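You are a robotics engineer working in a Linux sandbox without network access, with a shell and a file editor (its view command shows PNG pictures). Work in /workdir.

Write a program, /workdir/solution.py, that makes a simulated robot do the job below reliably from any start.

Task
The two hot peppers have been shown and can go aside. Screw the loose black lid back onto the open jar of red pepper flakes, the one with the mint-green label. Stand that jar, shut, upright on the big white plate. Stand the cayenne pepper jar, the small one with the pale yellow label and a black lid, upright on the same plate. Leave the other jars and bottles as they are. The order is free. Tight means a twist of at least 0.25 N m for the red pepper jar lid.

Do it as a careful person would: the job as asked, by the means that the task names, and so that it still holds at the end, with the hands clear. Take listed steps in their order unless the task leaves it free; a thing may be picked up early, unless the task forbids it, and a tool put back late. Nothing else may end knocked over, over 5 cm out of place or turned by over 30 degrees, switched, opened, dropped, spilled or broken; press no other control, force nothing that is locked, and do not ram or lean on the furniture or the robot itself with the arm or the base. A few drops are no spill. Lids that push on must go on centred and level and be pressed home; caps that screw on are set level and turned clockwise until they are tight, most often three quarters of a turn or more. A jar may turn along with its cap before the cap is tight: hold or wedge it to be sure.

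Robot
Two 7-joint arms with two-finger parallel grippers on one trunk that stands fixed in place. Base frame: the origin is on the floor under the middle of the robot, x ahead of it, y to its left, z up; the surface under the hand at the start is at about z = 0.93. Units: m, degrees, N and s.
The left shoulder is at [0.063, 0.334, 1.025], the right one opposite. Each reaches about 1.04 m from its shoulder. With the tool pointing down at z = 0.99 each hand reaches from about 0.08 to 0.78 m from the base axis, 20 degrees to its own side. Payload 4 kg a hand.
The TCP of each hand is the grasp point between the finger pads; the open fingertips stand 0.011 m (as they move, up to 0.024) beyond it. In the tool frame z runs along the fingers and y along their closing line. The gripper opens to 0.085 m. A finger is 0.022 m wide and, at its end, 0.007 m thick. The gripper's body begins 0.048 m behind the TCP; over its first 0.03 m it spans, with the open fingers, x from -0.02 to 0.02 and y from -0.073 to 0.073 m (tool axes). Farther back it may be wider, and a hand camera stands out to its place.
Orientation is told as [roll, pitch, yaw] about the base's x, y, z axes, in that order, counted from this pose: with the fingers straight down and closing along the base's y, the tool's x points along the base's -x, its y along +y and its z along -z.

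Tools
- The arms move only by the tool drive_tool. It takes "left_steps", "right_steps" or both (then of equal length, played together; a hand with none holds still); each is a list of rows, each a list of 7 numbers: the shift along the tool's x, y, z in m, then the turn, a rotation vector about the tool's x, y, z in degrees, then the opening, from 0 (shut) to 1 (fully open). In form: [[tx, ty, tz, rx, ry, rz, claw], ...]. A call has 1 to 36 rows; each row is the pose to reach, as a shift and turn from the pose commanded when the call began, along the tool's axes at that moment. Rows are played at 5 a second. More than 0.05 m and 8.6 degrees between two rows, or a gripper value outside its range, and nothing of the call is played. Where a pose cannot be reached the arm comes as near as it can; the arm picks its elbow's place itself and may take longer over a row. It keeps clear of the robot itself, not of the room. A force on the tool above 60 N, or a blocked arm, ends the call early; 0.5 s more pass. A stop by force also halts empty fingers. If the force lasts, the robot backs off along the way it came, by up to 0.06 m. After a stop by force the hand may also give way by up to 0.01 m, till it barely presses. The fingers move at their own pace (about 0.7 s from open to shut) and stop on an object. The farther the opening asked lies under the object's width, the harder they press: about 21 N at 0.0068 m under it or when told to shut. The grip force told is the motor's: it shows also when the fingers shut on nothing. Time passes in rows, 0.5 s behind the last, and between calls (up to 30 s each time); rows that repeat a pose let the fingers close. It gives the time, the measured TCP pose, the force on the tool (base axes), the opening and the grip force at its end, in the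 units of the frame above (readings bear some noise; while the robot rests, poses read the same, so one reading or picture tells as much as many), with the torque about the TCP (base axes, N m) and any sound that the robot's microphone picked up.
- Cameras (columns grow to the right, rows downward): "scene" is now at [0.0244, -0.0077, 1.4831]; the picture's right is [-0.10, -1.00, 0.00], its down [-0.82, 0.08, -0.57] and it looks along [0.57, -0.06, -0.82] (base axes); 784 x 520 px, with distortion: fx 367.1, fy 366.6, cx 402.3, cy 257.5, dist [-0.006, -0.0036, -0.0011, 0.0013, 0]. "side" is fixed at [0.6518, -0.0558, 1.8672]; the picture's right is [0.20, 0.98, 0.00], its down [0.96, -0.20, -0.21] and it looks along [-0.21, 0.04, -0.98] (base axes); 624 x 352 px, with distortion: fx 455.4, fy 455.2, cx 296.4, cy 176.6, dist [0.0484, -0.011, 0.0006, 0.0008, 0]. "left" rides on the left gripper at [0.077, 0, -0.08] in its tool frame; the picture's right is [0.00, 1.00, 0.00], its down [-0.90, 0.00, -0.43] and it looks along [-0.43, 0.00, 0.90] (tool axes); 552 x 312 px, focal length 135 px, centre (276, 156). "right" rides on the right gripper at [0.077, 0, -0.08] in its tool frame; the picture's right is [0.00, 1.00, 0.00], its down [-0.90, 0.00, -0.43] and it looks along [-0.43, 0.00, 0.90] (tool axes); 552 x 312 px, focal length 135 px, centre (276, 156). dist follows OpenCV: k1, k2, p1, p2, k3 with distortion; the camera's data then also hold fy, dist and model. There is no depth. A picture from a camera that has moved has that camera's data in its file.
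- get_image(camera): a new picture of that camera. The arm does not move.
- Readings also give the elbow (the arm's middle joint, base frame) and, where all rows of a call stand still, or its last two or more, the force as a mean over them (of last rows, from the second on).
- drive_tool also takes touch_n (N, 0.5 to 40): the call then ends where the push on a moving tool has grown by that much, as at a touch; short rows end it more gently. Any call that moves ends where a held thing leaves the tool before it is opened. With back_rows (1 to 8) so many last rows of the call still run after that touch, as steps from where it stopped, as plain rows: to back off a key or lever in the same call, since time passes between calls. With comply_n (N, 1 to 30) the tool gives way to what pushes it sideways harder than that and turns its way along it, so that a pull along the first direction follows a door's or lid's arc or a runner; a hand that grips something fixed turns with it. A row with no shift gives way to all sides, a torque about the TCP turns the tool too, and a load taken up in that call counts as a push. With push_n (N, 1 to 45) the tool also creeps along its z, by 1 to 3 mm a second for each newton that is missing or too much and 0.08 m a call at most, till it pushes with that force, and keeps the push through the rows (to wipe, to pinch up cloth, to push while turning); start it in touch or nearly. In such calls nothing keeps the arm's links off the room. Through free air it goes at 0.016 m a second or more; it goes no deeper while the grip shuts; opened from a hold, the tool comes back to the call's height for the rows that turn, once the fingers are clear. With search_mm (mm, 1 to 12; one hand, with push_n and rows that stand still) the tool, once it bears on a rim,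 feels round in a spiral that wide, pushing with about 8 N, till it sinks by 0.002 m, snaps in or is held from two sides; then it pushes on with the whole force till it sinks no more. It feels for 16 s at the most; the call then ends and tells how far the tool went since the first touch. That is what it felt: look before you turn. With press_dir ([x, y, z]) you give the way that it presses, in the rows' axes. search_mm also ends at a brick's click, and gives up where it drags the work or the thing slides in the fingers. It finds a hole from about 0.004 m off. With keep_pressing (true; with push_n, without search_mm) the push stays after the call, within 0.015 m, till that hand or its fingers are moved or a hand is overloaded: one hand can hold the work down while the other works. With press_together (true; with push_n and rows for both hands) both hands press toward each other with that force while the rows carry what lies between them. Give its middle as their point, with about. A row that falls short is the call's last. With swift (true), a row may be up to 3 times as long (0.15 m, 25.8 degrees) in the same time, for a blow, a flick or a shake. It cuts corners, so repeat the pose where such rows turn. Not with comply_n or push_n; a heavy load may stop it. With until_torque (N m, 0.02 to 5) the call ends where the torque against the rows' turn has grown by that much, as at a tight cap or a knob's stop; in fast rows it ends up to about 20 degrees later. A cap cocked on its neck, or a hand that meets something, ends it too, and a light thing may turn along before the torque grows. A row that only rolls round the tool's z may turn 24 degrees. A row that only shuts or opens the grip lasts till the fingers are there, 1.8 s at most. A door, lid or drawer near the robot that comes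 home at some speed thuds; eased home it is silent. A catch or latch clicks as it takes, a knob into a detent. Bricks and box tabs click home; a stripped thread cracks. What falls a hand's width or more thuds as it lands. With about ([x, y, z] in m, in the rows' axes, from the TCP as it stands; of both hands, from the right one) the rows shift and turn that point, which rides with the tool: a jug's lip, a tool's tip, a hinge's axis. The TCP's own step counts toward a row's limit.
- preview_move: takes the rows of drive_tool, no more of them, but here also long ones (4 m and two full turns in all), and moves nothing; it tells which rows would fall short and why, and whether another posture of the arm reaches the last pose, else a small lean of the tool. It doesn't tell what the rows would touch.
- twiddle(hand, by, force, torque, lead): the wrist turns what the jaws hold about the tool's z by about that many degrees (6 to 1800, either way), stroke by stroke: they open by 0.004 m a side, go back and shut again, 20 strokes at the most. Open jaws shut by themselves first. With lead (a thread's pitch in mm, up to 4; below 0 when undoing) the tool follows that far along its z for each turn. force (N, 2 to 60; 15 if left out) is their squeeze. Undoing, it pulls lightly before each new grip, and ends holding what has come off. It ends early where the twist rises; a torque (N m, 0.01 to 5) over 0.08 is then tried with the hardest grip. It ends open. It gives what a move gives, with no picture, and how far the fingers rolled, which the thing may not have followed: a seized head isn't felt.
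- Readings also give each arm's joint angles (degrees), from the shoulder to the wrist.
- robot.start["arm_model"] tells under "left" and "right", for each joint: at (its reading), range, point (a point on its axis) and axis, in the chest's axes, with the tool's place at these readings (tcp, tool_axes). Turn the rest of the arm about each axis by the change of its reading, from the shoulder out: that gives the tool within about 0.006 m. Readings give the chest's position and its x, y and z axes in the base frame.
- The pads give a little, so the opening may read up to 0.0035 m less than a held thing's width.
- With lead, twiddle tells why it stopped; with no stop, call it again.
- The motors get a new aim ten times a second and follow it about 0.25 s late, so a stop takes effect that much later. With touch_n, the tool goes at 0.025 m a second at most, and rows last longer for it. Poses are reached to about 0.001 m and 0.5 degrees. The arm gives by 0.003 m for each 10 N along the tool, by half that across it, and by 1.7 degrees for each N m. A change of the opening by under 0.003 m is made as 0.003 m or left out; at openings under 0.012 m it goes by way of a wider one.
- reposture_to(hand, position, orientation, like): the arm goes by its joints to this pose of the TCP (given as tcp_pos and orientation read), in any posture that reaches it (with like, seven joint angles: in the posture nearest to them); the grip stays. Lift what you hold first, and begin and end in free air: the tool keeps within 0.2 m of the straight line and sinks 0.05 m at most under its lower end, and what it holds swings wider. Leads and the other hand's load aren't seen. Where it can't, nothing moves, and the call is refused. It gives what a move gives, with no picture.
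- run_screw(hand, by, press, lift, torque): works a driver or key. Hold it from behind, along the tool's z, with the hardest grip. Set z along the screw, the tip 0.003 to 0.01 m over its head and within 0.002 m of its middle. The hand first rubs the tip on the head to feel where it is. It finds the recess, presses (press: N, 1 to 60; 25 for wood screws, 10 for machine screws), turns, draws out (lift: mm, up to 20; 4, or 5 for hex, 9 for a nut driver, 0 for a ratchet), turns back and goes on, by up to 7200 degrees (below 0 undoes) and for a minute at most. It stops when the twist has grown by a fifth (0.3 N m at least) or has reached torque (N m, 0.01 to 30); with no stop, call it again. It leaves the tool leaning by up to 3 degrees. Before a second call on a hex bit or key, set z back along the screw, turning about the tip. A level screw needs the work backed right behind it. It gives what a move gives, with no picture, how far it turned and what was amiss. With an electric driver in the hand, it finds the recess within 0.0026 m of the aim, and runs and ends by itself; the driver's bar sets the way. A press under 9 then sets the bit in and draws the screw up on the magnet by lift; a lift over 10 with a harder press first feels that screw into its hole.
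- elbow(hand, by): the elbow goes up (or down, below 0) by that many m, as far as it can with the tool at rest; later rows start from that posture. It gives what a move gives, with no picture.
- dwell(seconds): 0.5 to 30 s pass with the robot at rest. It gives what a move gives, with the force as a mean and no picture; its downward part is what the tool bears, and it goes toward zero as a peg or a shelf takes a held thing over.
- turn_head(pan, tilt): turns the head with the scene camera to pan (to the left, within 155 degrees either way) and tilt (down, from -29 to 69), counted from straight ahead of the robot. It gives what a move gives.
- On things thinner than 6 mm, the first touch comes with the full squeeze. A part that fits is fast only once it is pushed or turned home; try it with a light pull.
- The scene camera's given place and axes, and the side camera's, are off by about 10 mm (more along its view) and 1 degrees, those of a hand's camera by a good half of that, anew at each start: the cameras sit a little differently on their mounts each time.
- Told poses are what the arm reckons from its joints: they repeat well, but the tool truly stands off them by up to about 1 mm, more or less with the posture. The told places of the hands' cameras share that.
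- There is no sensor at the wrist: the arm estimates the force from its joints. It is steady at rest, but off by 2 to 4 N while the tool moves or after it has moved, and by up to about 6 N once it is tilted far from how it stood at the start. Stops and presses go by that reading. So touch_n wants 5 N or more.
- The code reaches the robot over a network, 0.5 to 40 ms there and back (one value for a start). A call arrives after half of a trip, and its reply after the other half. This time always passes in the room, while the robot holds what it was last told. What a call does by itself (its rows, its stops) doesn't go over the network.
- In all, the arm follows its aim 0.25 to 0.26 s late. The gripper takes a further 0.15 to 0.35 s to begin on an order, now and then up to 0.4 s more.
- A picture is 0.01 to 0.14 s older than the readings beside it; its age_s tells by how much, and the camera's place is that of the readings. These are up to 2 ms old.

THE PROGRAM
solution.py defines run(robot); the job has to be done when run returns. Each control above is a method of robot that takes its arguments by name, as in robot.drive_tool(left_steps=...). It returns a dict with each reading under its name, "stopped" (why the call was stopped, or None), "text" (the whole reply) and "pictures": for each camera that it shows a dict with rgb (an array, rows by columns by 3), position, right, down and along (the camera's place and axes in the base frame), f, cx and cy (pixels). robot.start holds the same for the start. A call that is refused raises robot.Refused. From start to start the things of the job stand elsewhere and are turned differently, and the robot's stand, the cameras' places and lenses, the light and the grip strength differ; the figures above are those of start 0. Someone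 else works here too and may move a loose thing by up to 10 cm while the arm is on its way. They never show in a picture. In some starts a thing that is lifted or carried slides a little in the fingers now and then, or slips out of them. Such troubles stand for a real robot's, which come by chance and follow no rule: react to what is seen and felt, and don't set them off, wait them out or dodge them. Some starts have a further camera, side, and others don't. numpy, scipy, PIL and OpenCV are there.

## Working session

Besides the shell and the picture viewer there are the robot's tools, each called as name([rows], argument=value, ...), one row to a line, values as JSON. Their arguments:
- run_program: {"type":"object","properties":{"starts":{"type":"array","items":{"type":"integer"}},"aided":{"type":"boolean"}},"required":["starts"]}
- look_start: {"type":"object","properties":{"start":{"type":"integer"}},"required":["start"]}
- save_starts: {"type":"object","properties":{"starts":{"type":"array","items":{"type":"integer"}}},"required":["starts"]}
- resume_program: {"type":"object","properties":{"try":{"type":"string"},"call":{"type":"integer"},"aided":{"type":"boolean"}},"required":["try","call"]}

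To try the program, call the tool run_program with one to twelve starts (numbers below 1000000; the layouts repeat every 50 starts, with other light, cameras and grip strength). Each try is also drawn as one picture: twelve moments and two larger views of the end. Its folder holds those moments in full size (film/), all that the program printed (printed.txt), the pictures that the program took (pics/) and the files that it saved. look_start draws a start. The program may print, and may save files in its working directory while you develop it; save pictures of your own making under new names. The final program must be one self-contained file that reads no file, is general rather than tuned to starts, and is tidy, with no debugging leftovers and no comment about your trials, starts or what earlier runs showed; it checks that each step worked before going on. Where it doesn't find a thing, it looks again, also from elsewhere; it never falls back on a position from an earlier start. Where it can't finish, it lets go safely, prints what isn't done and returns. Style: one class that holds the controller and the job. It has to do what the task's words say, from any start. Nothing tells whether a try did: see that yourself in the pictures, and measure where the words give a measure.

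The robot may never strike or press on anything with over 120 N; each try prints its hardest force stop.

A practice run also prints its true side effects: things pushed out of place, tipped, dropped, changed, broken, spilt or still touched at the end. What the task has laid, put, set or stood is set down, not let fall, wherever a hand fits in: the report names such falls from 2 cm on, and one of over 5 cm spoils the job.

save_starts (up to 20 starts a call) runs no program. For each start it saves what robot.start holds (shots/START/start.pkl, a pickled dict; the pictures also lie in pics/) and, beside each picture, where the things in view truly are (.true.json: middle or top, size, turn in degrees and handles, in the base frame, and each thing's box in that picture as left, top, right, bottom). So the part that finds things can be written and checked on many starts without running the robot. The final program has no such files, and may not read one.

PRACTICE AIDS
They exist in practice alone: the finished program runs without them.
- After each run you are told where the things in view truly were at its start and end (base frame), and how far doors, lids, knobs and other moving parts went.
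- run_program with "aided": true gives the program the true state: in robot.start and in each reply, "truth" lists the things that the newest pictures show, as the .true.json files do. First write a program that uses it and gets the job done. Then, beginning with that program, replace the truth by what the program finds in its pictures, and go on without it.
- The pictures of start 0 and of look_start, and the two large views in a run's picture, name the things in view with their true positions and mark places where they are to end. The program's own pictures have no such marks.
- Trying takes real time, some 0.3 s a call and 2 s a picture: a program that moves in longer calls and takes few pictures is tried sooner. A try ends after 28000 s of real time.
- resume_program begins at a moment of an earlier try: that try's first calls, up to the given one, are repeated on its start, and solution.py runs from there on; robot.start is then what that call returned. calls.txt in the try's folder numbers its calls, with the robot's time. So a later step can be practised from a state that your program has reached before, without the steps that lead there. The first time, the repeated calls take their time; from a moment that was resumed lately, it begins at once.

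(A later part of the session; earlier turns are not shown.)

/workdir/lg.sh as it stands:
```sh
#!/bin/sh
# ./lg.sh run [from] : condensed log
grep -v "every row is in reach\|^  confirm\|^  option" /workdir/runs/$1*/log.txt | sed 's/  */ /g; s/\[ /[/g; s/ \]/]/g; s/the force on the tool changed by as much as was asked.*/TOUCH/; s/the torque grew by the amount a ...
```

```bash
cd /workdir && sed -n 470,920p src/e_job.py; cat dev/rec.py
```

```text
        hand, way = np.unravel_index(costs.argmin(), costs.shape)
        return costs.min(), HANDS[hand], HEADINGS[way]

    def good_spots(self, thing, room, rate):
        """A few spots for a thing at which `rate` gives a finite cost, with their whole costs."""
        good = []
        spots, costs = self.free_spots(thing, room)
        reach = np.min([apart(spots, arm.pivots[1]) for arm in self.arms.values()], 0)
        tried = 0
        for spot, cost in zip(spots[reach < 0.64], costs[reach < 0.64]):
            if all(apart(spot, other) > 0.04 for other, _ in good):
                rating, tried = rate(spot), tried + 1
                if np.isfinite(rating):
                    good.append((spot, cost - 2 * apart(spot, thing.foot) + rating))
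                if len(good) >= 8 or tried >= 80:
                    break
        return np.array([spot for spot, _ in good]), np.array([cost for _, cost in good])

    # ------------------------------------------------------------ handling things

    def playable(self, hand, paths):
        """The first of the paths that is within reach."""
        for path in paths[:12]:
            if self.within_reach(hand, path):
                return path
        raise RuntimeError(f"the {hand} hand finds no way")

    def travel(self, hand, goal):
        """Take the empty hand to a pose, over all that stands between."""
        heights = self.heights(hand=hand)
        routes = self.routes(hand, goal, heights) or self.routes(hand, goal, self.heights())
        self.move(hand, self.playable(hand, [path for _, path in routes])[1:], FAST)

    def close_in(self, hand, goal, thing):
        """Bring the open hand the last way to a thing."""
        path = between(self.pose(hand), goal, 20)
        needed = lowest(path, hand_points(OPENING), widen(self.heights(thing), SNUG))
        path[0, :, 2] = np.maximum(path[0, :, 2], np.maximum.accumulate(needed[0, ::-1])[::-1])
        self.move(hand, np.vstack([path[0], goal]))
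        self.settle(hand, goal)

    def approach(self, hand, thing, grip):
        """Go to just before a grip, looking twice on the way; give the grip as corrected by that."""
        planned, axis = thing.foot, thing.axis
        self.set_opening(hand, OPENING)
        first = self.view_pose(hand, grip)
        if first is None:
            raise RuntimeError(f"the {hand} hand finds no place to see the {thing.name} from")
        self.travel(hand, first)
        views = self.look(hand, "scene")
        self.confirm(thing, views, closely=True)
        if self.anything_moved(views) or apart(thing.foot, planned) > 0.012:
            raise RuntimeError("something has been moved")
        near = shifted(grip, thing.foot - planned - 0.045 * tool_axes(grip)[:, 2])
        near[2] = max(near[2], lowest(near, hand_points(OPENING), widen(self.heights(thing), SNUG)))
        self.close_in(hand, near, thing)
        if not self.confirm(thing, self.look(hand), closely=True):
            raise RuntimeError(f"the {thing.name} is not where it was")
        if apart(thing.foot, planned) > 0.015 or thing.axis @ axis < 0.97:
            raise RuntimeError(f"the {thing.name} has been moved")
        return shifted(grip, thing.foot - planned)

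    def gripping(self, hand):
        return self.opening[hand] == 0 and 0.039 < self.width(hand) < 0.054

    def take(self, hand, thing, grip):
        """Grip a thing where it stands, and note how it sits between the fingers."""
        dbg('take', self.reading['time'], hand, thing.name, grip)  #dbg
        self.last_grip = hand, grip
        self.close_in(hand, self.approach(hand, thing, grip), thing)
        self.set_opening(hand, 0)
        if not self.gripping(hand):
            raise RuntimeError(f"the grip on the {thing.name} missed")
        (tcp, axes), views = self.frame(hand), self.look(hand)
        foot, fit = refine(views, thing.looks, tcp + axes @ hold_of(thing, tcp, axes).foot, thing.axis, 0.004)
        dbg('  gripped', self.pose(hand), self.width(hand), self.reading[hand + '_grasp_force'], 'seen', thing.foot, 'in hand', foot, round(fit, 2), np.degrees(self.joints(hand)))  #dbg
        if fit > thing.fit:
            thing.foot = (thing.foot + foot) / 2
        hold = hold_of(thing, tcp, axes)
        hold.trail.append(self.pose(hand))
        thing.foot = tcp + axes @ hold.foot
        self.held[hand] = thing, hold
        steps = np.arange(-3, 4)
        hold.bias = self.seen_change(hand, views[0], combine(0.0015 * steps, 0.001 * steps, 1.5 * steps))[0]

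    def seen_change(self, hand, view, changes):
        """That of the changes in the held thing's seat which fits a view best, its fit, and that of no change."""
        (thing, hold), (tcp, axes) = self.held[hand], self.frame(hand)
        changes = np.r_[np.zeros((1, 3)), changes]
        feet, leans = reseated(hold, changes + hold.bias)
        fits = fit_thing([view], thing.looks, tcp + feet @ axes.T, leans @ axes.T, 0.002)
        best = (fits - np.abs(changes) @ (2, 6, 0.003)).argmax()
        dbg('  hold', self.pose(hand), self.width(hand), round(fits[0], 2), round(fits[best], 2), changes[best])  #dbg
        return changes[best], fits[best], fits[0]

    def has_slid(self, hand, view):
        """Tell whether the held thing sits otherwise than it did, and note how it sits now."""
        thing, hold = self.held[hand]
        if not self.gripping(hand):
            raise RuntimeError(f"the {thing.name} slipped out of the fingers")
        changes = combine(0.003 * np.arange(-14, 2), 0.003 * np.arange(-4, 5), 4 * np.arange(-6, 7))
        change, fit, unchanged = self.seen_change(hand, view, changes)
        if fit < max(unchanged + 0.12, 0.8 * thing.fit):
            return False
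        (hold.foot,), (hold.axis,) = reseated(hold, change[None])
        return True

    def carry(self, hand, paths):
        """Carry the held thing to just above a path's end, watching it and the room on the way.
        Give that end, or None if something has changed and the way must be planned anew."""
        thing, hold = self.held[hand]
        path = self.playable(hand, paths)
        dbg('carry', self.reading['time'], path[[0, len(path) // 2, -1]].ravel(), 'rise', round(path[:, 2].max() - path[0, 2], 3))  #dbg
        rows = rows_along(path[:-1], CAREFUL if thing is self.pepper and not self.lid_on else SLOW)
        for part in np.array_split(rows, len(rows) // 9 + 1):
            arrived = self.drive({hand: part})
            hold.trail += list(part[:apart(part, self.pose(hand)).argmin() + 1])
            views = self.look(hand, "scene")
            if self.has_slid(hand, views[0]) | self.anything_moved(views) or not arrived:
                return None
        return path[-1]

    def deliver(self, hand, find_spots):
        """Stand the held thing on one of the spots that `find_spots` gives, and let go of it."""
        thing, hold = self.held[hand]
        for _ in range(5):
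            goal = self.carry(hand, self.best_delivery(hand, hold, *find_spots(), self.heights(thing, hand))[1])
            if goal is not None:
                break
        else:
            raise RuntimeError(f"the {thing.name} does not stay in the fingers")
        self.set_down(hand, goal)

    def set_down(self, hand, goal):
        """Lower the held thing till it stands, and let go of it."""
        thing, hold = self.held[hand]
        touched = self.lower(hand, goal, 0.015)
        dbg('  down', self.reading['time'], touched, self.pose(hand), goal)  #dbg
        if not touched or self.pose(hand)[2] > goal[2] + 0.03:
            raise RuntimeError(f"the {thing.name} did not touch down")
        thing.foot, thing.axis = goal[:3] + tool_axes(goal) @ hold.foot, UP
        self.release(hand)

    def put_back(self, hand):
        """Take the held thing back the way that it came, and set it down where it was."""
        thing, hold = self.held[hand]
        goal = setting_down(hold, [np.r_[thing.foot[:2], self.ground(thing.foot)]], [hold.trail[0][3]])[0]
        if not upright(thing):
            goal = hold.trail[0]
        back = shifted(np.array(hold.trail[:0:-1] + [goal]), max(LIFT, goal[2] - hold.trail[0][2]) * UP)
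        self.move(hand, back, CAREFUL)
        self.lower(hand, goal, 0.015)

    def release(self, hand):
        """Open the fingers and lift them clear of the thing between them."""
        self.set_opening(hand, OPENING)
        self.held.pop(hand, None)
        pose = self.pose(hand)
        clear = lowest(pose, hand_points(OPENING), widen(self.heights(), 0.015))
        self.slide(hand, shifted(pose, np.clip(clear - pose[2], 0.01, 0.09) * UP))

    def go_rest(self, hand):
        """Take an open hand to its rest; if it finds no way, it rises and goes there by its joints."""
        rest = self.rest(hand)
        if apart(self.pose(hand), rest) > 0.01:
            try:
                self.travel(hand, rest)
            except RuntimeError:
                self.slide(hand, np.r_[self.pose(hand)[:2], rest[2] + 0.02, self.pose(hand)[3], 45, 0])
                if self.pose(hand)[2] < rest[2] - 0.02:
                    raise
            self.square_elbow(hand, rest)

    def withdraw(self, hand, thing):
        """Check from above the thing that a hand has let go of, and take the hand to its rest."""
        pose = self.view_pose(hand, np.r_[thing.foot + thing.height / 2 * UP, self.pose(hand)[3:]])
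        if pose is not None:
            with contextlib.suppress(RuntimeError):
                self.travel(hand, pose)
        seen = self.confirm(thing, self.look(hand, "scene"))
        self.go_rest(hand)
        if not seen:
            raise RuntimeError(f"the {thing.name} is not where it was put")

    def bring(self, thing, find_spots, limit=np.inf):
        """Move a thing to one of the spots; False if there is no way within the limit of cost."""
        spots, prices = find_spots()
        choice = self.best_grip(thing, spots, prices, limit) if len(spots) else None
        if choice is None:
            return False
        hand, grip = choice
        self.take(hand, thing, grip)
        self.deliver(hand, find_spots)
        self.withdraw(hand, thing)
        return True

    def shift(self, thing, room, rate, limit=np.inf):
        """Move a thing on the counter to where `rate` finds it better off."""
        spots = self.good_spots(thing, room, rate)
        dbg('shift', self.reading['time'], thing.name, np.c_[spots[0][:, :2], spots[1]].round(2).tolist() if len(spots[0]) else None)  #dbg
        return self.bring(thing, lambda: spots, limit)

    # ------------------------------------------------------------ the lid

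    def best_probe(self, foot):
        """The cost, pose and hand for reaching from above to a lid that lies at `foot`."""
        choices = [(*self.best_lid_grip(hand, foot, self.heights(self.lid, hand), 0), hand) for hand in HANDS]
        return min(choices, key=lambda choice: choice[0])

    def feel_lid(self, hand, grip):
        """Find out with the shut fingertips whether the lid lies with its top or its hollow upward."""
        grip = self.approach(hand, self.lid, grip)
        top = np.r_[grip[:2], self.lid.foot[2] + LID_HEIGHT + tip_reach(0), grip[3:]]
        self.move(hand, shifted(top, 0.015 * UP))
        self.set_opening(hand, 0)
        self.lid_up = self.lower(hand, top, 0.008)
        dbg('  felt', self.lid_up, self.pose(hand), top)  #dbg
        self.move(hand, shifted(top, 0.02 * UP))
        self.set_opening(hand, OPENING)
        self.go_rest(hand)

    def flip_lid(self, hand, heading):
        """Turn the lid over in two quarter turns, standing it on its edge between them."""
        def about(middle, height, tilt, grip):
            """The pose at this tilt with the lid's middle at that height, the lid held as by `grip`."""
            pose = np.r_[middle[:2], middle[2] + height, heading, tilt, 0]
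            offset = (middle + LID_HEIGHT / 2 * UP - grip[:3]) @ tool_axes(grip)
            return shifted(pose, -tool_axes(pose) @ offset)

        self.take(hand, self.lid, lid_pose(self.lid.foot, heading, FLIP_TILTS[0]))
        self.lid_up = None
        foot, tilts = self.lid.foot, np.linspace(*FLIP_TILTS, 10)
        first, second = (lid_pose(foot, heading, tilt) for tilt in FLIP_TILTS)
        for grip, height in ((first, LID_RADIUS), (second, LID_HEIGHT / 2)):
            if grip is second:
                self.move(hand, [about(foot, LID_RADIUS, tilt, grip) for tilt in tilts[::-1]])
                self.set_opening(hand, 0)
            self.move(hand, [about(foot, LID_RADIUS + LIFT, tilt, grip) for tilt in tilts])
            if not self.gripping(hand):
                raise RuntimeError("the lid slipped while it was turned over")
            self.lower(hand, about(foot, height, tilts[-1], grip), 0.004)
            self.set_opening(hand, 2 * LID_RADIUS + 0.007)
        self.release(hand)
        self.withdraw(hand, self.lid)

    def right_lid(self):
        """Do the next thing toward a lid that is known to lie top up; False if there is no way."""
        if self.lid_up is None:
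            cost, grip, hand = self.best_probe(self.lid.foot)
            if not np.isfinite(cost):
                return self.shift(self.lid, 0.06, lambda spot: self.best_probe(spot)[0])
            self.feel_lid(hand, grip)
        else:
            cost, hand, heading = self.best_flip(self.lid.foot)
            if not np.isfinite(cost):
                return self.shift(self.lid, 0.07, lambda spot: self.best_flip(spot)[0])
            self.flip_lid(hand, heading)
        return True

    def seat_lid(self, hand):
        """Lower the held lid onto the jar's neck, feeling for it if it meets the rim."""
        hold = self.held[hand][1]
        seat = setting_down(hold, [self.pepper.foot + LID_SEATED * UP], [self.pose(hand)[3]])[0]
        for _ in range(3):
            self.move(hand, shifted(seat, 0.016 * UP))
            self.settle(hand, shifted(seat, 0.016 * UP))
            dbg('  hover', self.pose(hand), 'jar', self.pepper.foot, hold.foot); self.look(hand, OTHER[hand])  #dbg
            if not self.lower(hand, shifted(seat, 0.008 * UP), 0.016) or not self.gripping(hand):
                break
            dbg('  touch', self.pose(hand), self.reading[hand + '_contact_force'])  #dbg
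            if self.pose(hand)[2] > seat[2] + 0.003:
                self.drive({hand: np.array([self.pose(hand)] * 2)}, push_n=8, search_mm=6)
                dbg('  search', self.pose(hand))  #dbg
            if self.pose(hand)[2] < seat[2] + 0.003 and self.gripping(hand):
                return
            self.move(hand, np.r_[self.pose(hand)[:2], seat[2] + 0.016, seat[3:]])
        raise RuntimeError("the lid did not go onto the neck")

    def twist(self, hand):
        """The torque about the vertical that the resting hand feels."""
        self.reading = self.robot.dwell(seconds=0.5)
        return self.reading[hand + "_wrist_torque"][2]

    def screw(self, hand, heading):
        """Turn the seated lid clockwise, stroke by stroke, till it resists with the twist asked for."""
        tcp, axes = self.frame(hand)
        middle = tcp + axes @ self.held[hand][1].foot
        turned, resisted = 0, False
        for _ in range(10):
            start = self.pose(hand)
            end = np.r_[start[:3], heading - STROKE, 0, 0]
            if resisted:
                idle, twist = self.twist(hand), 0
                while twist < TWIST_ASKED and self.pose(hand)[3] > end[3]:
                    self.move(hand, self.pose(hand) - (0, 0, 0, 2.5 if twist > 0.2 else 5, 0, 0))
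                    twist = self.twist(hand) - idle
                    dbg('   creep', self.pose(hand), round(twist, 2), self.reading[OTHER[hand] + '_wrist_torque'][2])  #dbg
                self.set_opening(hand, OPENING)
                twist += idle - self.twist(hand)
                dbg('  twist', round(twist, 2), turned)  #dbg
                if twist > TWIST_ENOUGH:
                    return
                resisted = False
            else:
                resisted = not self.slide(hand, end, 0.016 if turned < 150 else 0.011, push_n=5, until_torque=0.3)
            turned += start[3] - self.pose(hand)[3]
            dbg('  stroke', self.reading['time'], self.pose(hand), round(turned), resisted, self.reading[hand + '_wrist_torque'][2])  #dbg
            self.set_opening(hand, OPENING)
            height = self.pepper.foot[2] + LID_SEATED + LID_GRIP - 0.003 * min(1, turned / 270)
            again = np.r_[middle[:2], height, heading + STROKE, 0, 0]
            self.move(hand, again, FAST)
            self.settle(hand, again)
            self.set_opening(hand, 0)
            if not self.gripping(hand):
                raise RuntimeError("the lid is gone from the jar")
        raise RuntimeError("the lid does not get tight")

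    def cap(self, holder, grip):
        """Hold the jar with one hand while the other fetches the lid and screws it on."""
        hand, heading = OTHER[holder], grip[3]
        self.take(holder, self.pepper, grip)
        over = np.r_[self.pepper.foot + (LID_SEATED + LID_GRIP) * UP, heading, 0, 0]
        if self.lid_on:
            self.set_opening(hand, OPENING)
            self.travel(hand, shifted(over, 0.04 * UP))
            self.move(hand, over)
            self.set_opening(hand, 0)
            self.lid.foot = self.pepper.foot + LID_SEATED * UP
            self.held[hand] = self.lid, hold_of(self.lid, *self.frame(hand))
        else:
            self.take(hand, self.lid, self.best_lid_grip(hand, self.lid.foot, self.heights(self.lid, hand), heading)[1])
            self.lid_up = None
            routes = self.routes(hand, shifted(over, 0.016 * UP), self.heights(self.lid, hand), self.held[hand][1])
            if self.carry(hand, [path for _, path in routes]) is None:
                raise RuntimeError("the lid has shifted in the fingers")
            self.seat_lid(hand)
            self.lid_on = True
        self.screw(hand, heading)
        self.tight = True
        self.pepper.looks = [MINT_LABEL, LID_ON_JAR]
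        self.release(hand)
        self.go_rest(hand)
        self.release(holder)
        self.withdraw(holder, self.pepper)
        return True

    def shut_jar(self, limit):
        """Do the next thing toward shutting the jar; False if there is no way within the limit of cost."""
        if self.pepper.foot is None or self.lid.foot is None and not self.lid_on:
            return False
        if not self.lid_on and not self.lid_up:
            return self.right_lid()
        standing = upright(self.pepper) and self.pepper.foot[2] < COUNTER + PLATE_FLOOR + 0.002
        cost, holder, grip = self.best_capping(self.pepper.foot, True) if standing else (np.inf, None, None)
        dbg('capping', self.reading['time'], round(cost, 2), holder, grip)  #dbg
        if cost > 0.9 and self.shift(self.pepper, 0.05, lambda spot: self.best_capping(spot)[0], min(limit, cost)):
            return True
        if holder is None:
            return False
        if not self.lid_on:
            joints = self.weigh(holder, grip[None], self.heights(self.pepper))[1]
            crowded = stamp_arm(self.heights(self.lid), grip, forward(self.arms[holder], joints)[2][0])

            def rate(spot):
                return self.best_lid_grip(OTHER[holder], spot, crowded, grip[3])[0] + apart(spot, self.pepper.foot)

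            if not np.isfinite(rate(self.lid.foot)):
                return self.shift(self.lid, 0.05, rate)
        return self.cap(holder, grip)

    # ------------------------------------------------------------ the job

    def left_to_do(self):
        return ([] if self.tight else ["screwing the lid onto the red pepper jar"]) + [
            f"standing the {jar.name} on the plate" for jar in (self.pepper, self.cayenne) if not self.served(jar)]

    def serve(self, jar):
        """Stand a jar on the plate; False if it is there already, or if there is no way."""
        if jar.foot is None or self.plate.foot is None or self.served(jar):
            return False
        dbg('serve', self.reading['time'], jar.name)  #dbg
        return self.bring(jar, lambda: self.plate_spots(jar))

    def advance(self):
        """Do the next step; False if none can be done. The cayenne jar goes early if it may be in the way."""
        if self.tight:
            return self.serve(self.pepper) or self.serve(self.cayenne)
        return self.shut_jar(2.0) or self.serve(self.cayenne) or self.shut_jar(np.inf)

    def let_go(self):
        """Set down what the hands still bear, open them and take them to their rests."""
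        for hand in sorted(HANDS, key=lambda hand: self.pose(hand)[4]):
            if hand in self.held:
                thing, hold = self.held[hand]
                if not self.gripping(hand):
                    thing.foot = self.frame(hand)[0] * (1, 1, 0)
                    thing.foot[2] = self.ground(thing.foot)
                elif len(hold.trail) > 1 and not (thing is self.lid and self.lid_on):
                    self.put_back(hand)
            if apart(self.pose(hand), self.rest(hand)) > 0.01:
                self.release(hand)
                self.go_rest(hand)

    def take_stock(self, thoroughly):
        """Make sure where the things are, by a new survey if a look from the rests does not tell."""
        if self.clutter is not None and not thoroughly:
            views = self.look("scene", *HANDS)
            if all([thing.foot is not None and self.confirm(thing, views) for thing in self.loose_things()]):
                return
        self.survey(self.sweep({hand: self.pose(hand) for hand in HANDS}))

    def begin(self):
        views = [self.view(hand, self.robot.start["pictures"][hand]) for hand in HANDS]
        self.reading = self.robot.turn_head(pan=0, tilt=44)
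        self.survey(views + self.sweep({hand: self.unfold(hand) for hand in HANDS}))

    def attempt(self, step, *arguments):
        """Give what a step gives, or None if it fails."""
        try:
            return step(*arguments) is not False
        except (RuntimeError, self.robot.Refused) as trouble:
            dbg('TROUBLE', self.reading['time'], trouble)  #dbg
            print("Trouble:", trouble)
            self.mishaps += [self.last_grip] if self.last_grip else []
            self.last_grip = None
            return None

    def run(self):
        outcome, stuck = self.attempt(self.begin), 0
        for _ in range(12):
            if outcome is None and not self.attempt(self.let_go):
                continue
            if not outcome or not self.left_to_do():
                if not self.attempt(self.take_stock, outcome is False):
                    outcome = None
                    continue
                if not self.left_to_do():
                    break
            outcome = self.attempt(self.advance)
            stuck = stuck + 1 if outcome is False else 0
            if stuck > 2:
                break
        if outcome is None:
            self.attempt(self.let_go)
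        for task in self.left_to_do():
            print("Not done:", task)


def run(robot):
    PepperJob(robot).run()


# ======== development harness
import pickle as _pk, time as _tm, traceback as _tb
_LOG = None
def dbg(*a):
    global _LOG
    if _LOG is None: _LOG = open('log.txt', 'w')
    np.set_printoptions(precision=4, suppress=True, linewidth=200)
    print(*a, file=_LOG, flush=True)
class _Rec:
    def __init__(s, r):
        s.r = r; s.start = r.start; s.Refused = r.Refused; s.calls = []; s.seen = {}
    def __getattr__(s, name):
        def call(**kw):
            try: out = getattr(s.r, name)(**kw)
            except s.Refused as e:
                s.calls.append((name, kw, str(e))); dbg('   REFUSED', name, e); raise
            o = dict(out)
            o['pictures'] = {c: dict(p, rgb=None) for c, p in (out.get('pictures') or {}).items()}
            s.calls.append((name, kw, o))
            if name != 'get_image':
                ex = [l for l in out['text'].split('\n') if not l.startswith(('left_', 'right_', 'chest', 'head', 'time', 'left joints', 'right joints'))]
                if ex: dbg('   ! call', len(s.calls), out.get('time'), str(ex)[:260])
            elif out.get('truth'):
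                tr = out['truth']; tr = tr['things'] if isinstance(tr, dict) else tr
                for t in tr:
                    n = t['name']
                    if any(k in n for k in ('red pepper jar', 'cayenne', 'plate')):
                        v = (np.round(t.get('centre', t.get('top', [0, 0, 0])), 4).tolist(), t.get('tilt'))
                        old = s.seen.get(n)
                        if old is None or np.abs(np.subtract(old[0], v[0])).max() > 0.0009 or old[1] != v[1]:
                            s.seen[n] = v; dbg('      TRUE', len(s.calls), n, v, t.get('turn', t.get('yaw')))
            return out
        return call
_run = run
def run(robot):
    r = _Rec(robot); t = _tm.process_time()
    try: _run(r)
    except Exception:
        dbg(_tb.format_exc()); print('CRASH', _tb.format_exc()[-300:])
    dbg('cpu', round(_tm.process_time() - t), 'calls', len(r.calls))
    if type(robot).__name__ != 'Replay':
        _pk.dump(dict(start={k: v for k, v in robot.start.items() if k != 'pictures'}, calls=r.calls), open('rec.pkl', 'wb'))
```

```bash
cd /workdir && ./lg.sh 017_start104 1 190 | grep -v "rehearse\|creep" | head -150
```

```text
 TRUE 5 RP ([0.666, -0.019, 0.982], 0) 64.0
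 TRUE 5 dinner plate ([0.417, -0.254, 0.942], 0) 13.0
 TRUE 5 CAY ([0.61, 0.26, 0.982], 0) 136.0
 TRUE 5 RP lid ([0.55, 0.13, 0.938], 0) -90.0
 TRUE 5 CAY lid ([0.61, 0.26, 1.029], 0) 136.0
 locate plate [0.4166 -0.2541 0.93] [0. 0. 1.] 0.65
 locate RP [0.6641 -0.0191 0.93] [0. 0. 1.] 0.48
 locate cayenne jar [0.6099 0.2575 0.93] [0. 0. 1.] 0.6
 locate lid [0.5503 0.1297 0.93] [0. 0. 1.] 0.86
survey 48.9 {'left': [0.6, 1.9, -4.9, -0.0, -0.0, 0.4], 'right': [-1.9, -0.3, -3.6, -0.7, 0.0, 0.2], 'scene': [2.8, -8.6, 6.2, 0.7, -0.3, 0.1]}
capping 48.9 inf None None
shift 48.9 RP [[0.63, -0.05, 0.73], [0.6, 0.0, 0.43], [0.63, 0.05, 0.39], [0.58, -0.05, 0.22], [0.55, 0.0, 0.33], [0.65, 0.1, 0.87], [0.53, -0.05, 0.34], [0.58, -0.1, 0.24]]
take 48.9 right RP [0.6641 -0.0191 0.985 -30. 75. 0.]
 locate plate [0.4525 -0.2771 0.93] [0. 0. 1.] 0.38
 gripped [0.6646 -0.0186 0.9846 -30.0967 75.2 0.] 0.0472 26.6 seen [0.6651 -0.0191 0.93] in hand [0.666 -0.0212 0.93] 0.5 [40.9 56.9 -23.6 76.6 97.1 89.1 -129.6]
 hold [0.6646 -0.0186 0.9846 -30.0967 75.2 0.] 0.0472 0.39 0.59 [0. -0.001 -3.]
carry 83.9 [0.6646 -0.0186 0.9846 -30.0967 75.2 0. 0.6204 -0.0327 0.9916 -30.0967 75.2 0. 0.5761 -0.0467 0.9846 -30.0967 75.2 0.] rise 0.007
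 TRUE 69 RP ([0.633, -0.031, 0.989], 0) 64.0
 hold [0.6312 -0.0304 0.9925 -30.1 75.2 0.] 0.0472 0.59 0.59 [0. 0. 0.]
 locate plate [0.5534 -0.2684 0.93] [0. 0. 1.] 0.22
 TRUE 72 RP ([0.578, -0.046, 0.988], 0) 64.0
 hold [0.5762 -0.0453 0.9911 -29.9967 75.2 0.] 0.0472 0.56 0.67 [-0.006 -0.003 0.]
 locate plate [0.5286 -0.2918 0.93] [0. 0. 1.] 0.27
 ! call 75 90.9 ["stopped in row 7 (right hand): TOUCH
 down 90.9 True [0.5765 -0.0476 0.9845 -30.0967 75.2 0.] [0.5761 -0.0467 0.9846 -30.0967 75.2 0.]
 TRUE 80 RP ([0.578, -0.048, 0.982], 0) 64.0
capping 104.2 1.22 left [0.5775 -0.0475 0.985 -60. 75. 0.]
shift 104.2 RP [[0.58, -0.05, 0.22], [0.58, 0.0, 0.35], [0.53, -0.05, 0.15], [0.63, -0.05, 0.73], [0.53, 0.0, 0.28], [0.58, -0.1, 0.24], [0.48, -0.02, 0.53], [0.63, 0.05, 0.39]]
take 104.2 right RP [0.5775 -0.0475 0.985 -30. 75. 0.]
 TRUE 97 RP ([0.578, -0.049, 0.982], 0) 64.0
 gripped [0.5762 -0.0479 0.9847 -30.0536 75.2042 0.] 0.0476 26.9 seen [0.5768 -0.0478 0.93] in hand [0.5787 -0.0502 0.93] 0.52 [45.1 50. -23.1 93.9 91.3 92.4 -141.4]
 hold [0.5762 -0.0479 0.9847 -30.0536 75.2042 0.] 0.0476 0.39 0.7 [-0.0045 -0.003 -3.]
carry 121.3 [0.5762 -0.0479 0.9847 -30.0536 75.2042 0. 0.551 -0.0472 0.9917 -30.0536 75.2042 0. 0.5258 -0.0465 0.9847 -30.0536 75.2042 0.] rise 0.007
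 TRUE 100 RP ([0.527, -0.047, 0.989], 1) 64.0
 hold [0.5256 -0.0463 0.9923 -30.0035 74.9 0.] 0.0476 0.63 0.63 [0. 0. 0.]
 locate plate [0.4875 -0.2768 0.93] [0. 0. 1.] 0.32
 ! call 103 126.2 ["stopped in row 7 (right hand): TOUCH
 down 126.2 True [0.5263 -0.0468 0.9848 -30.0935 75.4001 0.] [0.5258 -0.0465 0.9847 -30.0536 75.2042 0.]
 TRUE 108 RP ([0.528, -0.047, 0.982], 0) 64.0
capping 140.6 0.33 right [0.5275 -0.0475 0.985 -30. 75. 0.]
take 140.6 right RP [0.5275 -0.0475 0.985 -30. 75. 0.]
 gripped [0.5275 -0.0472 0.985 -30.3034 75.1 0.] 0.0472 26.4 seen [0.5272 -0.0472 0.93] in hand [0.5286 -0.0497 0.93] 0.55 [47. 49.2 -27.4 98.4 88.4 97.8 -146.2]
 hold [0.5275 -0.0472 0.985 -30.3034 75.1 0.] 0.0472 0.4 0.62 [-0.0015 -0.002 -1.5]
take 155.3 left lid [0.5503 0.1297 0.954 0. 0. 0.]
 gripped [0.5513 0.1297 0.9542 0.0997 -0.2 0.] 0.0488 26.7 seen [0.5516 0.1294 0.93] in hand [0.5512 0.1293 0.93] 0.46 [10.9 35.9 -19.9 75.5 12.2 70.8 -31.4]
 hold [0.5513 0.1297 0.9542 0.0997 -0.2 0.] 0.0488 0.42 0.5 [0.003 -0.001 0.]
carry 167.9 [0.5513 0.1297 0.9542 0.0997 -0.2 0. 0.6598 0.041 0.9612 -34.9502 -0.1 0. 0.5283 -0.0477 1.063 -30. 0. 0.] rise 0.119
 TRUE 141 RP lid ([0.623, 0.071, 0.945], 0) -113.0
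 hold [0.6242 0.0702 0.9615 -23.2 -0.1 0.] 0.0488 0.48 0.61 [0. 0. 4.]
 locate plate [0.3934 -0.2677 0.93] [0. 0. 1.] 0.11
TROUBLE 171.2 the lid has shifted in the fingers
 ! call 145 177.2 ["stopped in row 7 (left hand): TOUCH
 TRUE 160 RP lid ([0.55, 0.129, 0.938], 0) -90.0
 ! call 167 206.2 ["stopped in row 8 (left hand): TOUCH
 felt True [0.5508 0.1289 0.9702 -30. 0. 0.] [0.5503 0.1284 0.9708 -30. 0. 0.]
capping 213.3 0.37 right [0.5283 -0.0477 0.985 -30. 75. 0.]
take 213.3 right RP [0.5283 -0.0477 0.985 -30. 75. 0.]
TROUBLE 219.2 something has been moved
capping 226.6 0.68 right [0.531 -0.0487 0.985 -30. 75. 0.]
take 226.6 right RP [0.531 -0.0487 0.985 -30. 75. 0.]
TROUBLE 232.9 something has been moved
capping 240.1 0.81 right [0.531 -0.0487 0.99 75. 75. 0.]
take 240.1 right RP [0.531 -0.0487 0.99 75. 75. 0.]
 gripped [0.528 -0.0476 0.9904 74.9318 75.5021 0.] 0.0468 26.7 seen [0.5277 -0.0473 0.93] in hand [0.5283 -0.0453 0.93] 0.68 [-0.7 38.3 0.7 117.6 -96.9 71.5 155.5]
 hold [0.528 -0.0476 0.9904 74.9318 75.5021 0.] 0.0468 0.46 0.67 [0. -0.001 -1.5]
take 254.3 left lid [0.5503 0.1284 0.954 75. 0. 0.]
 TRUE 221 RP lid ([0.551, 0.129, 0.938], 0) -89.0
 gripped [0.5515 0.1278 0.9543 74.9 -0.2 0.] 0.0488 26.4 seen [0.5513 0.1281 0.93] in hand [0.5538 0.1284 0.93] 0.73 [15.8 34.8 -11.1 75.9 6.5 69.9 -102.]
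 hold [0.5515 0.1278 0.9543 74.9 -0.2 0.] 0.0488 0.72 0.74 [-0.0015 0. -3.]
carry 264.1 [0.5515 0.1278 0.9543 74.9 -0.2 0. 0.48 0.1607 0.9613 74.95 -0.1 0. 0.5286 -0.0465 1.063 75. 0. 0.] rise 0.119
 TRUE 224 RP lid ([0.481, 0.162, 0.945], 0) -89.0
 hold [0.4805 0.1611 0.9615 74.9 -0.2 0.] 0.0488 0.72 0.72 [0. 0. 0.]
 locate cayenne jar [0.4712 0.1982 0.93] [0. 0. 1.] 0.1
 TRUE 227 RP lid ([0.507, 0.046, 0.947], 0) -85.0
 hold [0.507 0.045 0.9624 74.7997 -0.2 0.] 0.0484 0.56 0.56 [0. 0. 0.]
 TRUE 230 RP lid ([0.513, 0.018, 1.022], 0) -85.0
 hold [0.5126 0.0172 1.0378 74.9005 0.3 0.] 0.0484 0.68 0.8 [-0.006 0.003 -4.]
TROUBLE 271.8 the lid has shifted in the fingers
 ! call 235 283.1 ["stopped in row 10 (left hand): TOUCH
 TRUE 249 RP lid ([0.552, 0.131, 0.938], 0) -85.0
 ! call 258 313.5 ["stopped in row 8 (left hand): TOUCH
 felt True [0.5535 0.1312 0.9698 -29.9997 0.2 0.] [0.553 0.1305 0.9708 -30. 0. 0.]
capping 320.6 0.45 left [0.5286 -0.0465 0.99 -45. 75. 0.]
take 320.6 left RP [0.5286 -0.0465 0.99 -45. 75. 0.]
 TRUE 275 RP ([0.527, -0.048, 0.982], 0) 64.0
 gripped [0.5277 -0.0476 0.9904 -44.8967 75.2 0.] 0.0476 27.0 seen [0.5276 -0.0475 0.93] in hand [0.5284 -0.0497 0.93] 0.48 [47.3 34.3 19.5 133.6 17.8 -65. -15.]
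 hold [0.5277 -0.0476 0.9904 -44.8967 75.2 0.] 0.0476 0.31 0.5 [-0.003 -0.002 -3.]
take 333.6 right lid [0.553 0.1305 0.954 30. 0. 0.]
TROUBLE 333.6 the right hand finds no place to see the lid from
 TRUE 280 RP ([0.528, -0.048, 0.982], 0) 64.0
capping 343.3 0.94 right [0.5283 -0.0483 0.99 60. 75. 0.]
shift 343.3 RP [[0.53, -0.05, 0.44], [0.58, -0.05, 0.56], [0.53, 0.0, 0.35], [0.48, -0.02, 1.04], [0.58, 0.0, 0.36], [0.55, -0.1, 0.27], [0.48, 0.03, 0.53], [0.63, -0.05, 0.89]]
take 343.3 left RP [0.5283 -0.0483 0.985 -75. 75. 0.]
 locate cayenne jar [0.4851 0.197 0.954] [-0.5 0.866 0.] 0.07
 TRUE 298 RP ([0.527, -0.048, 0.982], 0) 64.0
 gripped [0.5278 -0.0481 0.9851 -74.9964 74.6 0.] 0.0472 26.5 seen [0.5277 -0.0483 0.93] in hand [0.5287 -0.0491 0.93] 0.36 [1.2 40.7 -16.6 115. -107.2 54.7 158.8]
 hold [0.5278 -0.0481 0.9851 -74.9964 74.6 0.] 0.0472 0.28 0.38 [-0.0045 -0.002 -1.5]
carry 363.2 [0.5278 -0.0481 0.9851 -74.9964 74.6 0. 0.5401 -0.0725 0.9921 -74.9964 74.6 0. 0.5523 -0.0969 0.9851 -74.9964 74.6 0.] rise 0.007
 TRUE 301 RP ([0.551, -0.097, 0.988], 0) 64.0
 TRUE 302 RP ([0.551, -0.096, 0.988], 0) 64.0
 hold [0.5515 -0.0972 0.9914 -75.0928 74.6001 0.] 0.0472 0.37 0.37 [0. 0. 0.]
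 locate cayenne jar [0.4851 0.197 0.954] [-0.5 0.866 0.] 0.07
 ! call 304 368.7 ["stopped in row 7 (left hand): TOUCH
 down 368.7 True [0.5532 -0.0965 0.985 -74.9964 74.6 0.] [0.5523 -0.0969 0.9851 -74.9964 74.6 0.]
 TRUE 309 RP ([0.553, -0.096, 0.982], 0) 64.0
capping 379.2 1.18 left [0.5525 -0.0975 0.985 -75. 75. 0.]
shift 379.2 RP [[0.55, -0.07, 0.36], [0.5, -0.05, 0.41], [0.6, -0.05, 0.34], [0.55, -0.02, 0.47], [0.58, -0.12, 0.31], [0.6, 0.0, 0.5], [0.5, 0.0, 0.44], [0.45, -0.02, 0.76]]
take 379.2 left RP [0.5525 -0.0975 0.99 -120. 60. 0.]
 TRUE 325 RP ([0.553, -0.097, 0.982], 0) 64.0
 gripped [0.5533 -0.0972 0.9898 -119.8866 60. 0.] 0.0476 26.7 seen [0.5532 -0.0972 0.93] in hand [0.5541 -0.0972 0.93] 0.45 [4.7 63.3 -37.3 49.3 -27.3 80.4 100.8]
 hold [0.5533 -0.0972 0.9898 -119.8866 60. 0.] 0.0476 0.41 0.48 [0.0045 -0.003 -4.5]
carry 395.4 [0.5533 -0.0972 0.9898 -119.8866 60. 0. 0.5529 -0.0849 0.9968 -119.8866 60. 0. 0.5524 -0.0727 0.9898 -119.8866 60. 0.] rise 0.007
 TRUE 328 RP ([0.552, -0.072, 0.989], 0) 64.0
 hold [0.5523 -0.0722 0.9973 -119.8866 60. 0.] 0.0476 0.48 0.48 [0. 0. 0.]
 ! call 331 399.9 ["stopped in row 7 (left hand): TOUCH
 down 399.9 True [0.5523 -0.0732 0.9897 -119.9402 60.0003 0.] [0.5524 -0.0727 0.9898 -119.8866 60. 0.]
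 TRUE 336 RP ([0.552, -0.072, 0.982], 0) 64.0
capping 411.0 1.07 right [0.5525 -0.0725 0.99 75. 75. 0.]
shift 411.0 RP [[0.55, -0.07, 0.36], [0.55, -0.02, 0.47], [0.6, -0.05, 0.58], [0.5, -0.05, 0.41], [0.5, 0.0, 0.44], [0.6, 0.0, 0.5], [0.58, -0.12, 0.31], [0.45, -0.02, 0.78]]
take 411.0 left RP [0.5525 -0.0725 0.99 -105. 60. 0.]
 TRUE 356 RP ([0.553, -0.073, 0.982], 0) 64.0
 gripped [0.5529 -0.0744 0.9899 -105.0601 60.1003 0.] 0.0468 26.7 seen [0.5528 -0.0735 0.93] in hand [0.553 -0.0731 0.93] 0.46 [-3.4 53.7 -36.9 72.3 -36.2 60.4 104.2]
 hold [0.5529 -0.0744 0.9899 -105.0601 60.1003 0.] 0.0468 0.46 0.48 [-0.0015 0. 0.]
carry 430.3 [0.5529 -0.0744 0.9899 -105.0601 60.1003 0. 0.5526 -0.074 0.9969 -105.0601 60.1003 0. 0.5522 -0.0735 0.9899 -105.0601 60.1003 0.] rise 0.007
 TRUE 359 RP ([0.553, -0.072, 0.988], 0) 64.0
 hold [0.5526 -0.0732 0.9967 -105.0598 60.0003 0.] 0.0468 0.45 0.47 [0.003 0. 0.]
 ! call 362 434.2 ["stopped in row 7 (left hand): TOUCH
 down 434.2 True [0.5526 -0.0737 0.9897 -105.067 60.0009 0.] [0.5522 -0.0735 0.9899 -105.0601 60.1003 0.]
 TRUE 367 RP ([0.553, -0.072, 0.982], 0) 64.0
cpu 60 calls 370
```

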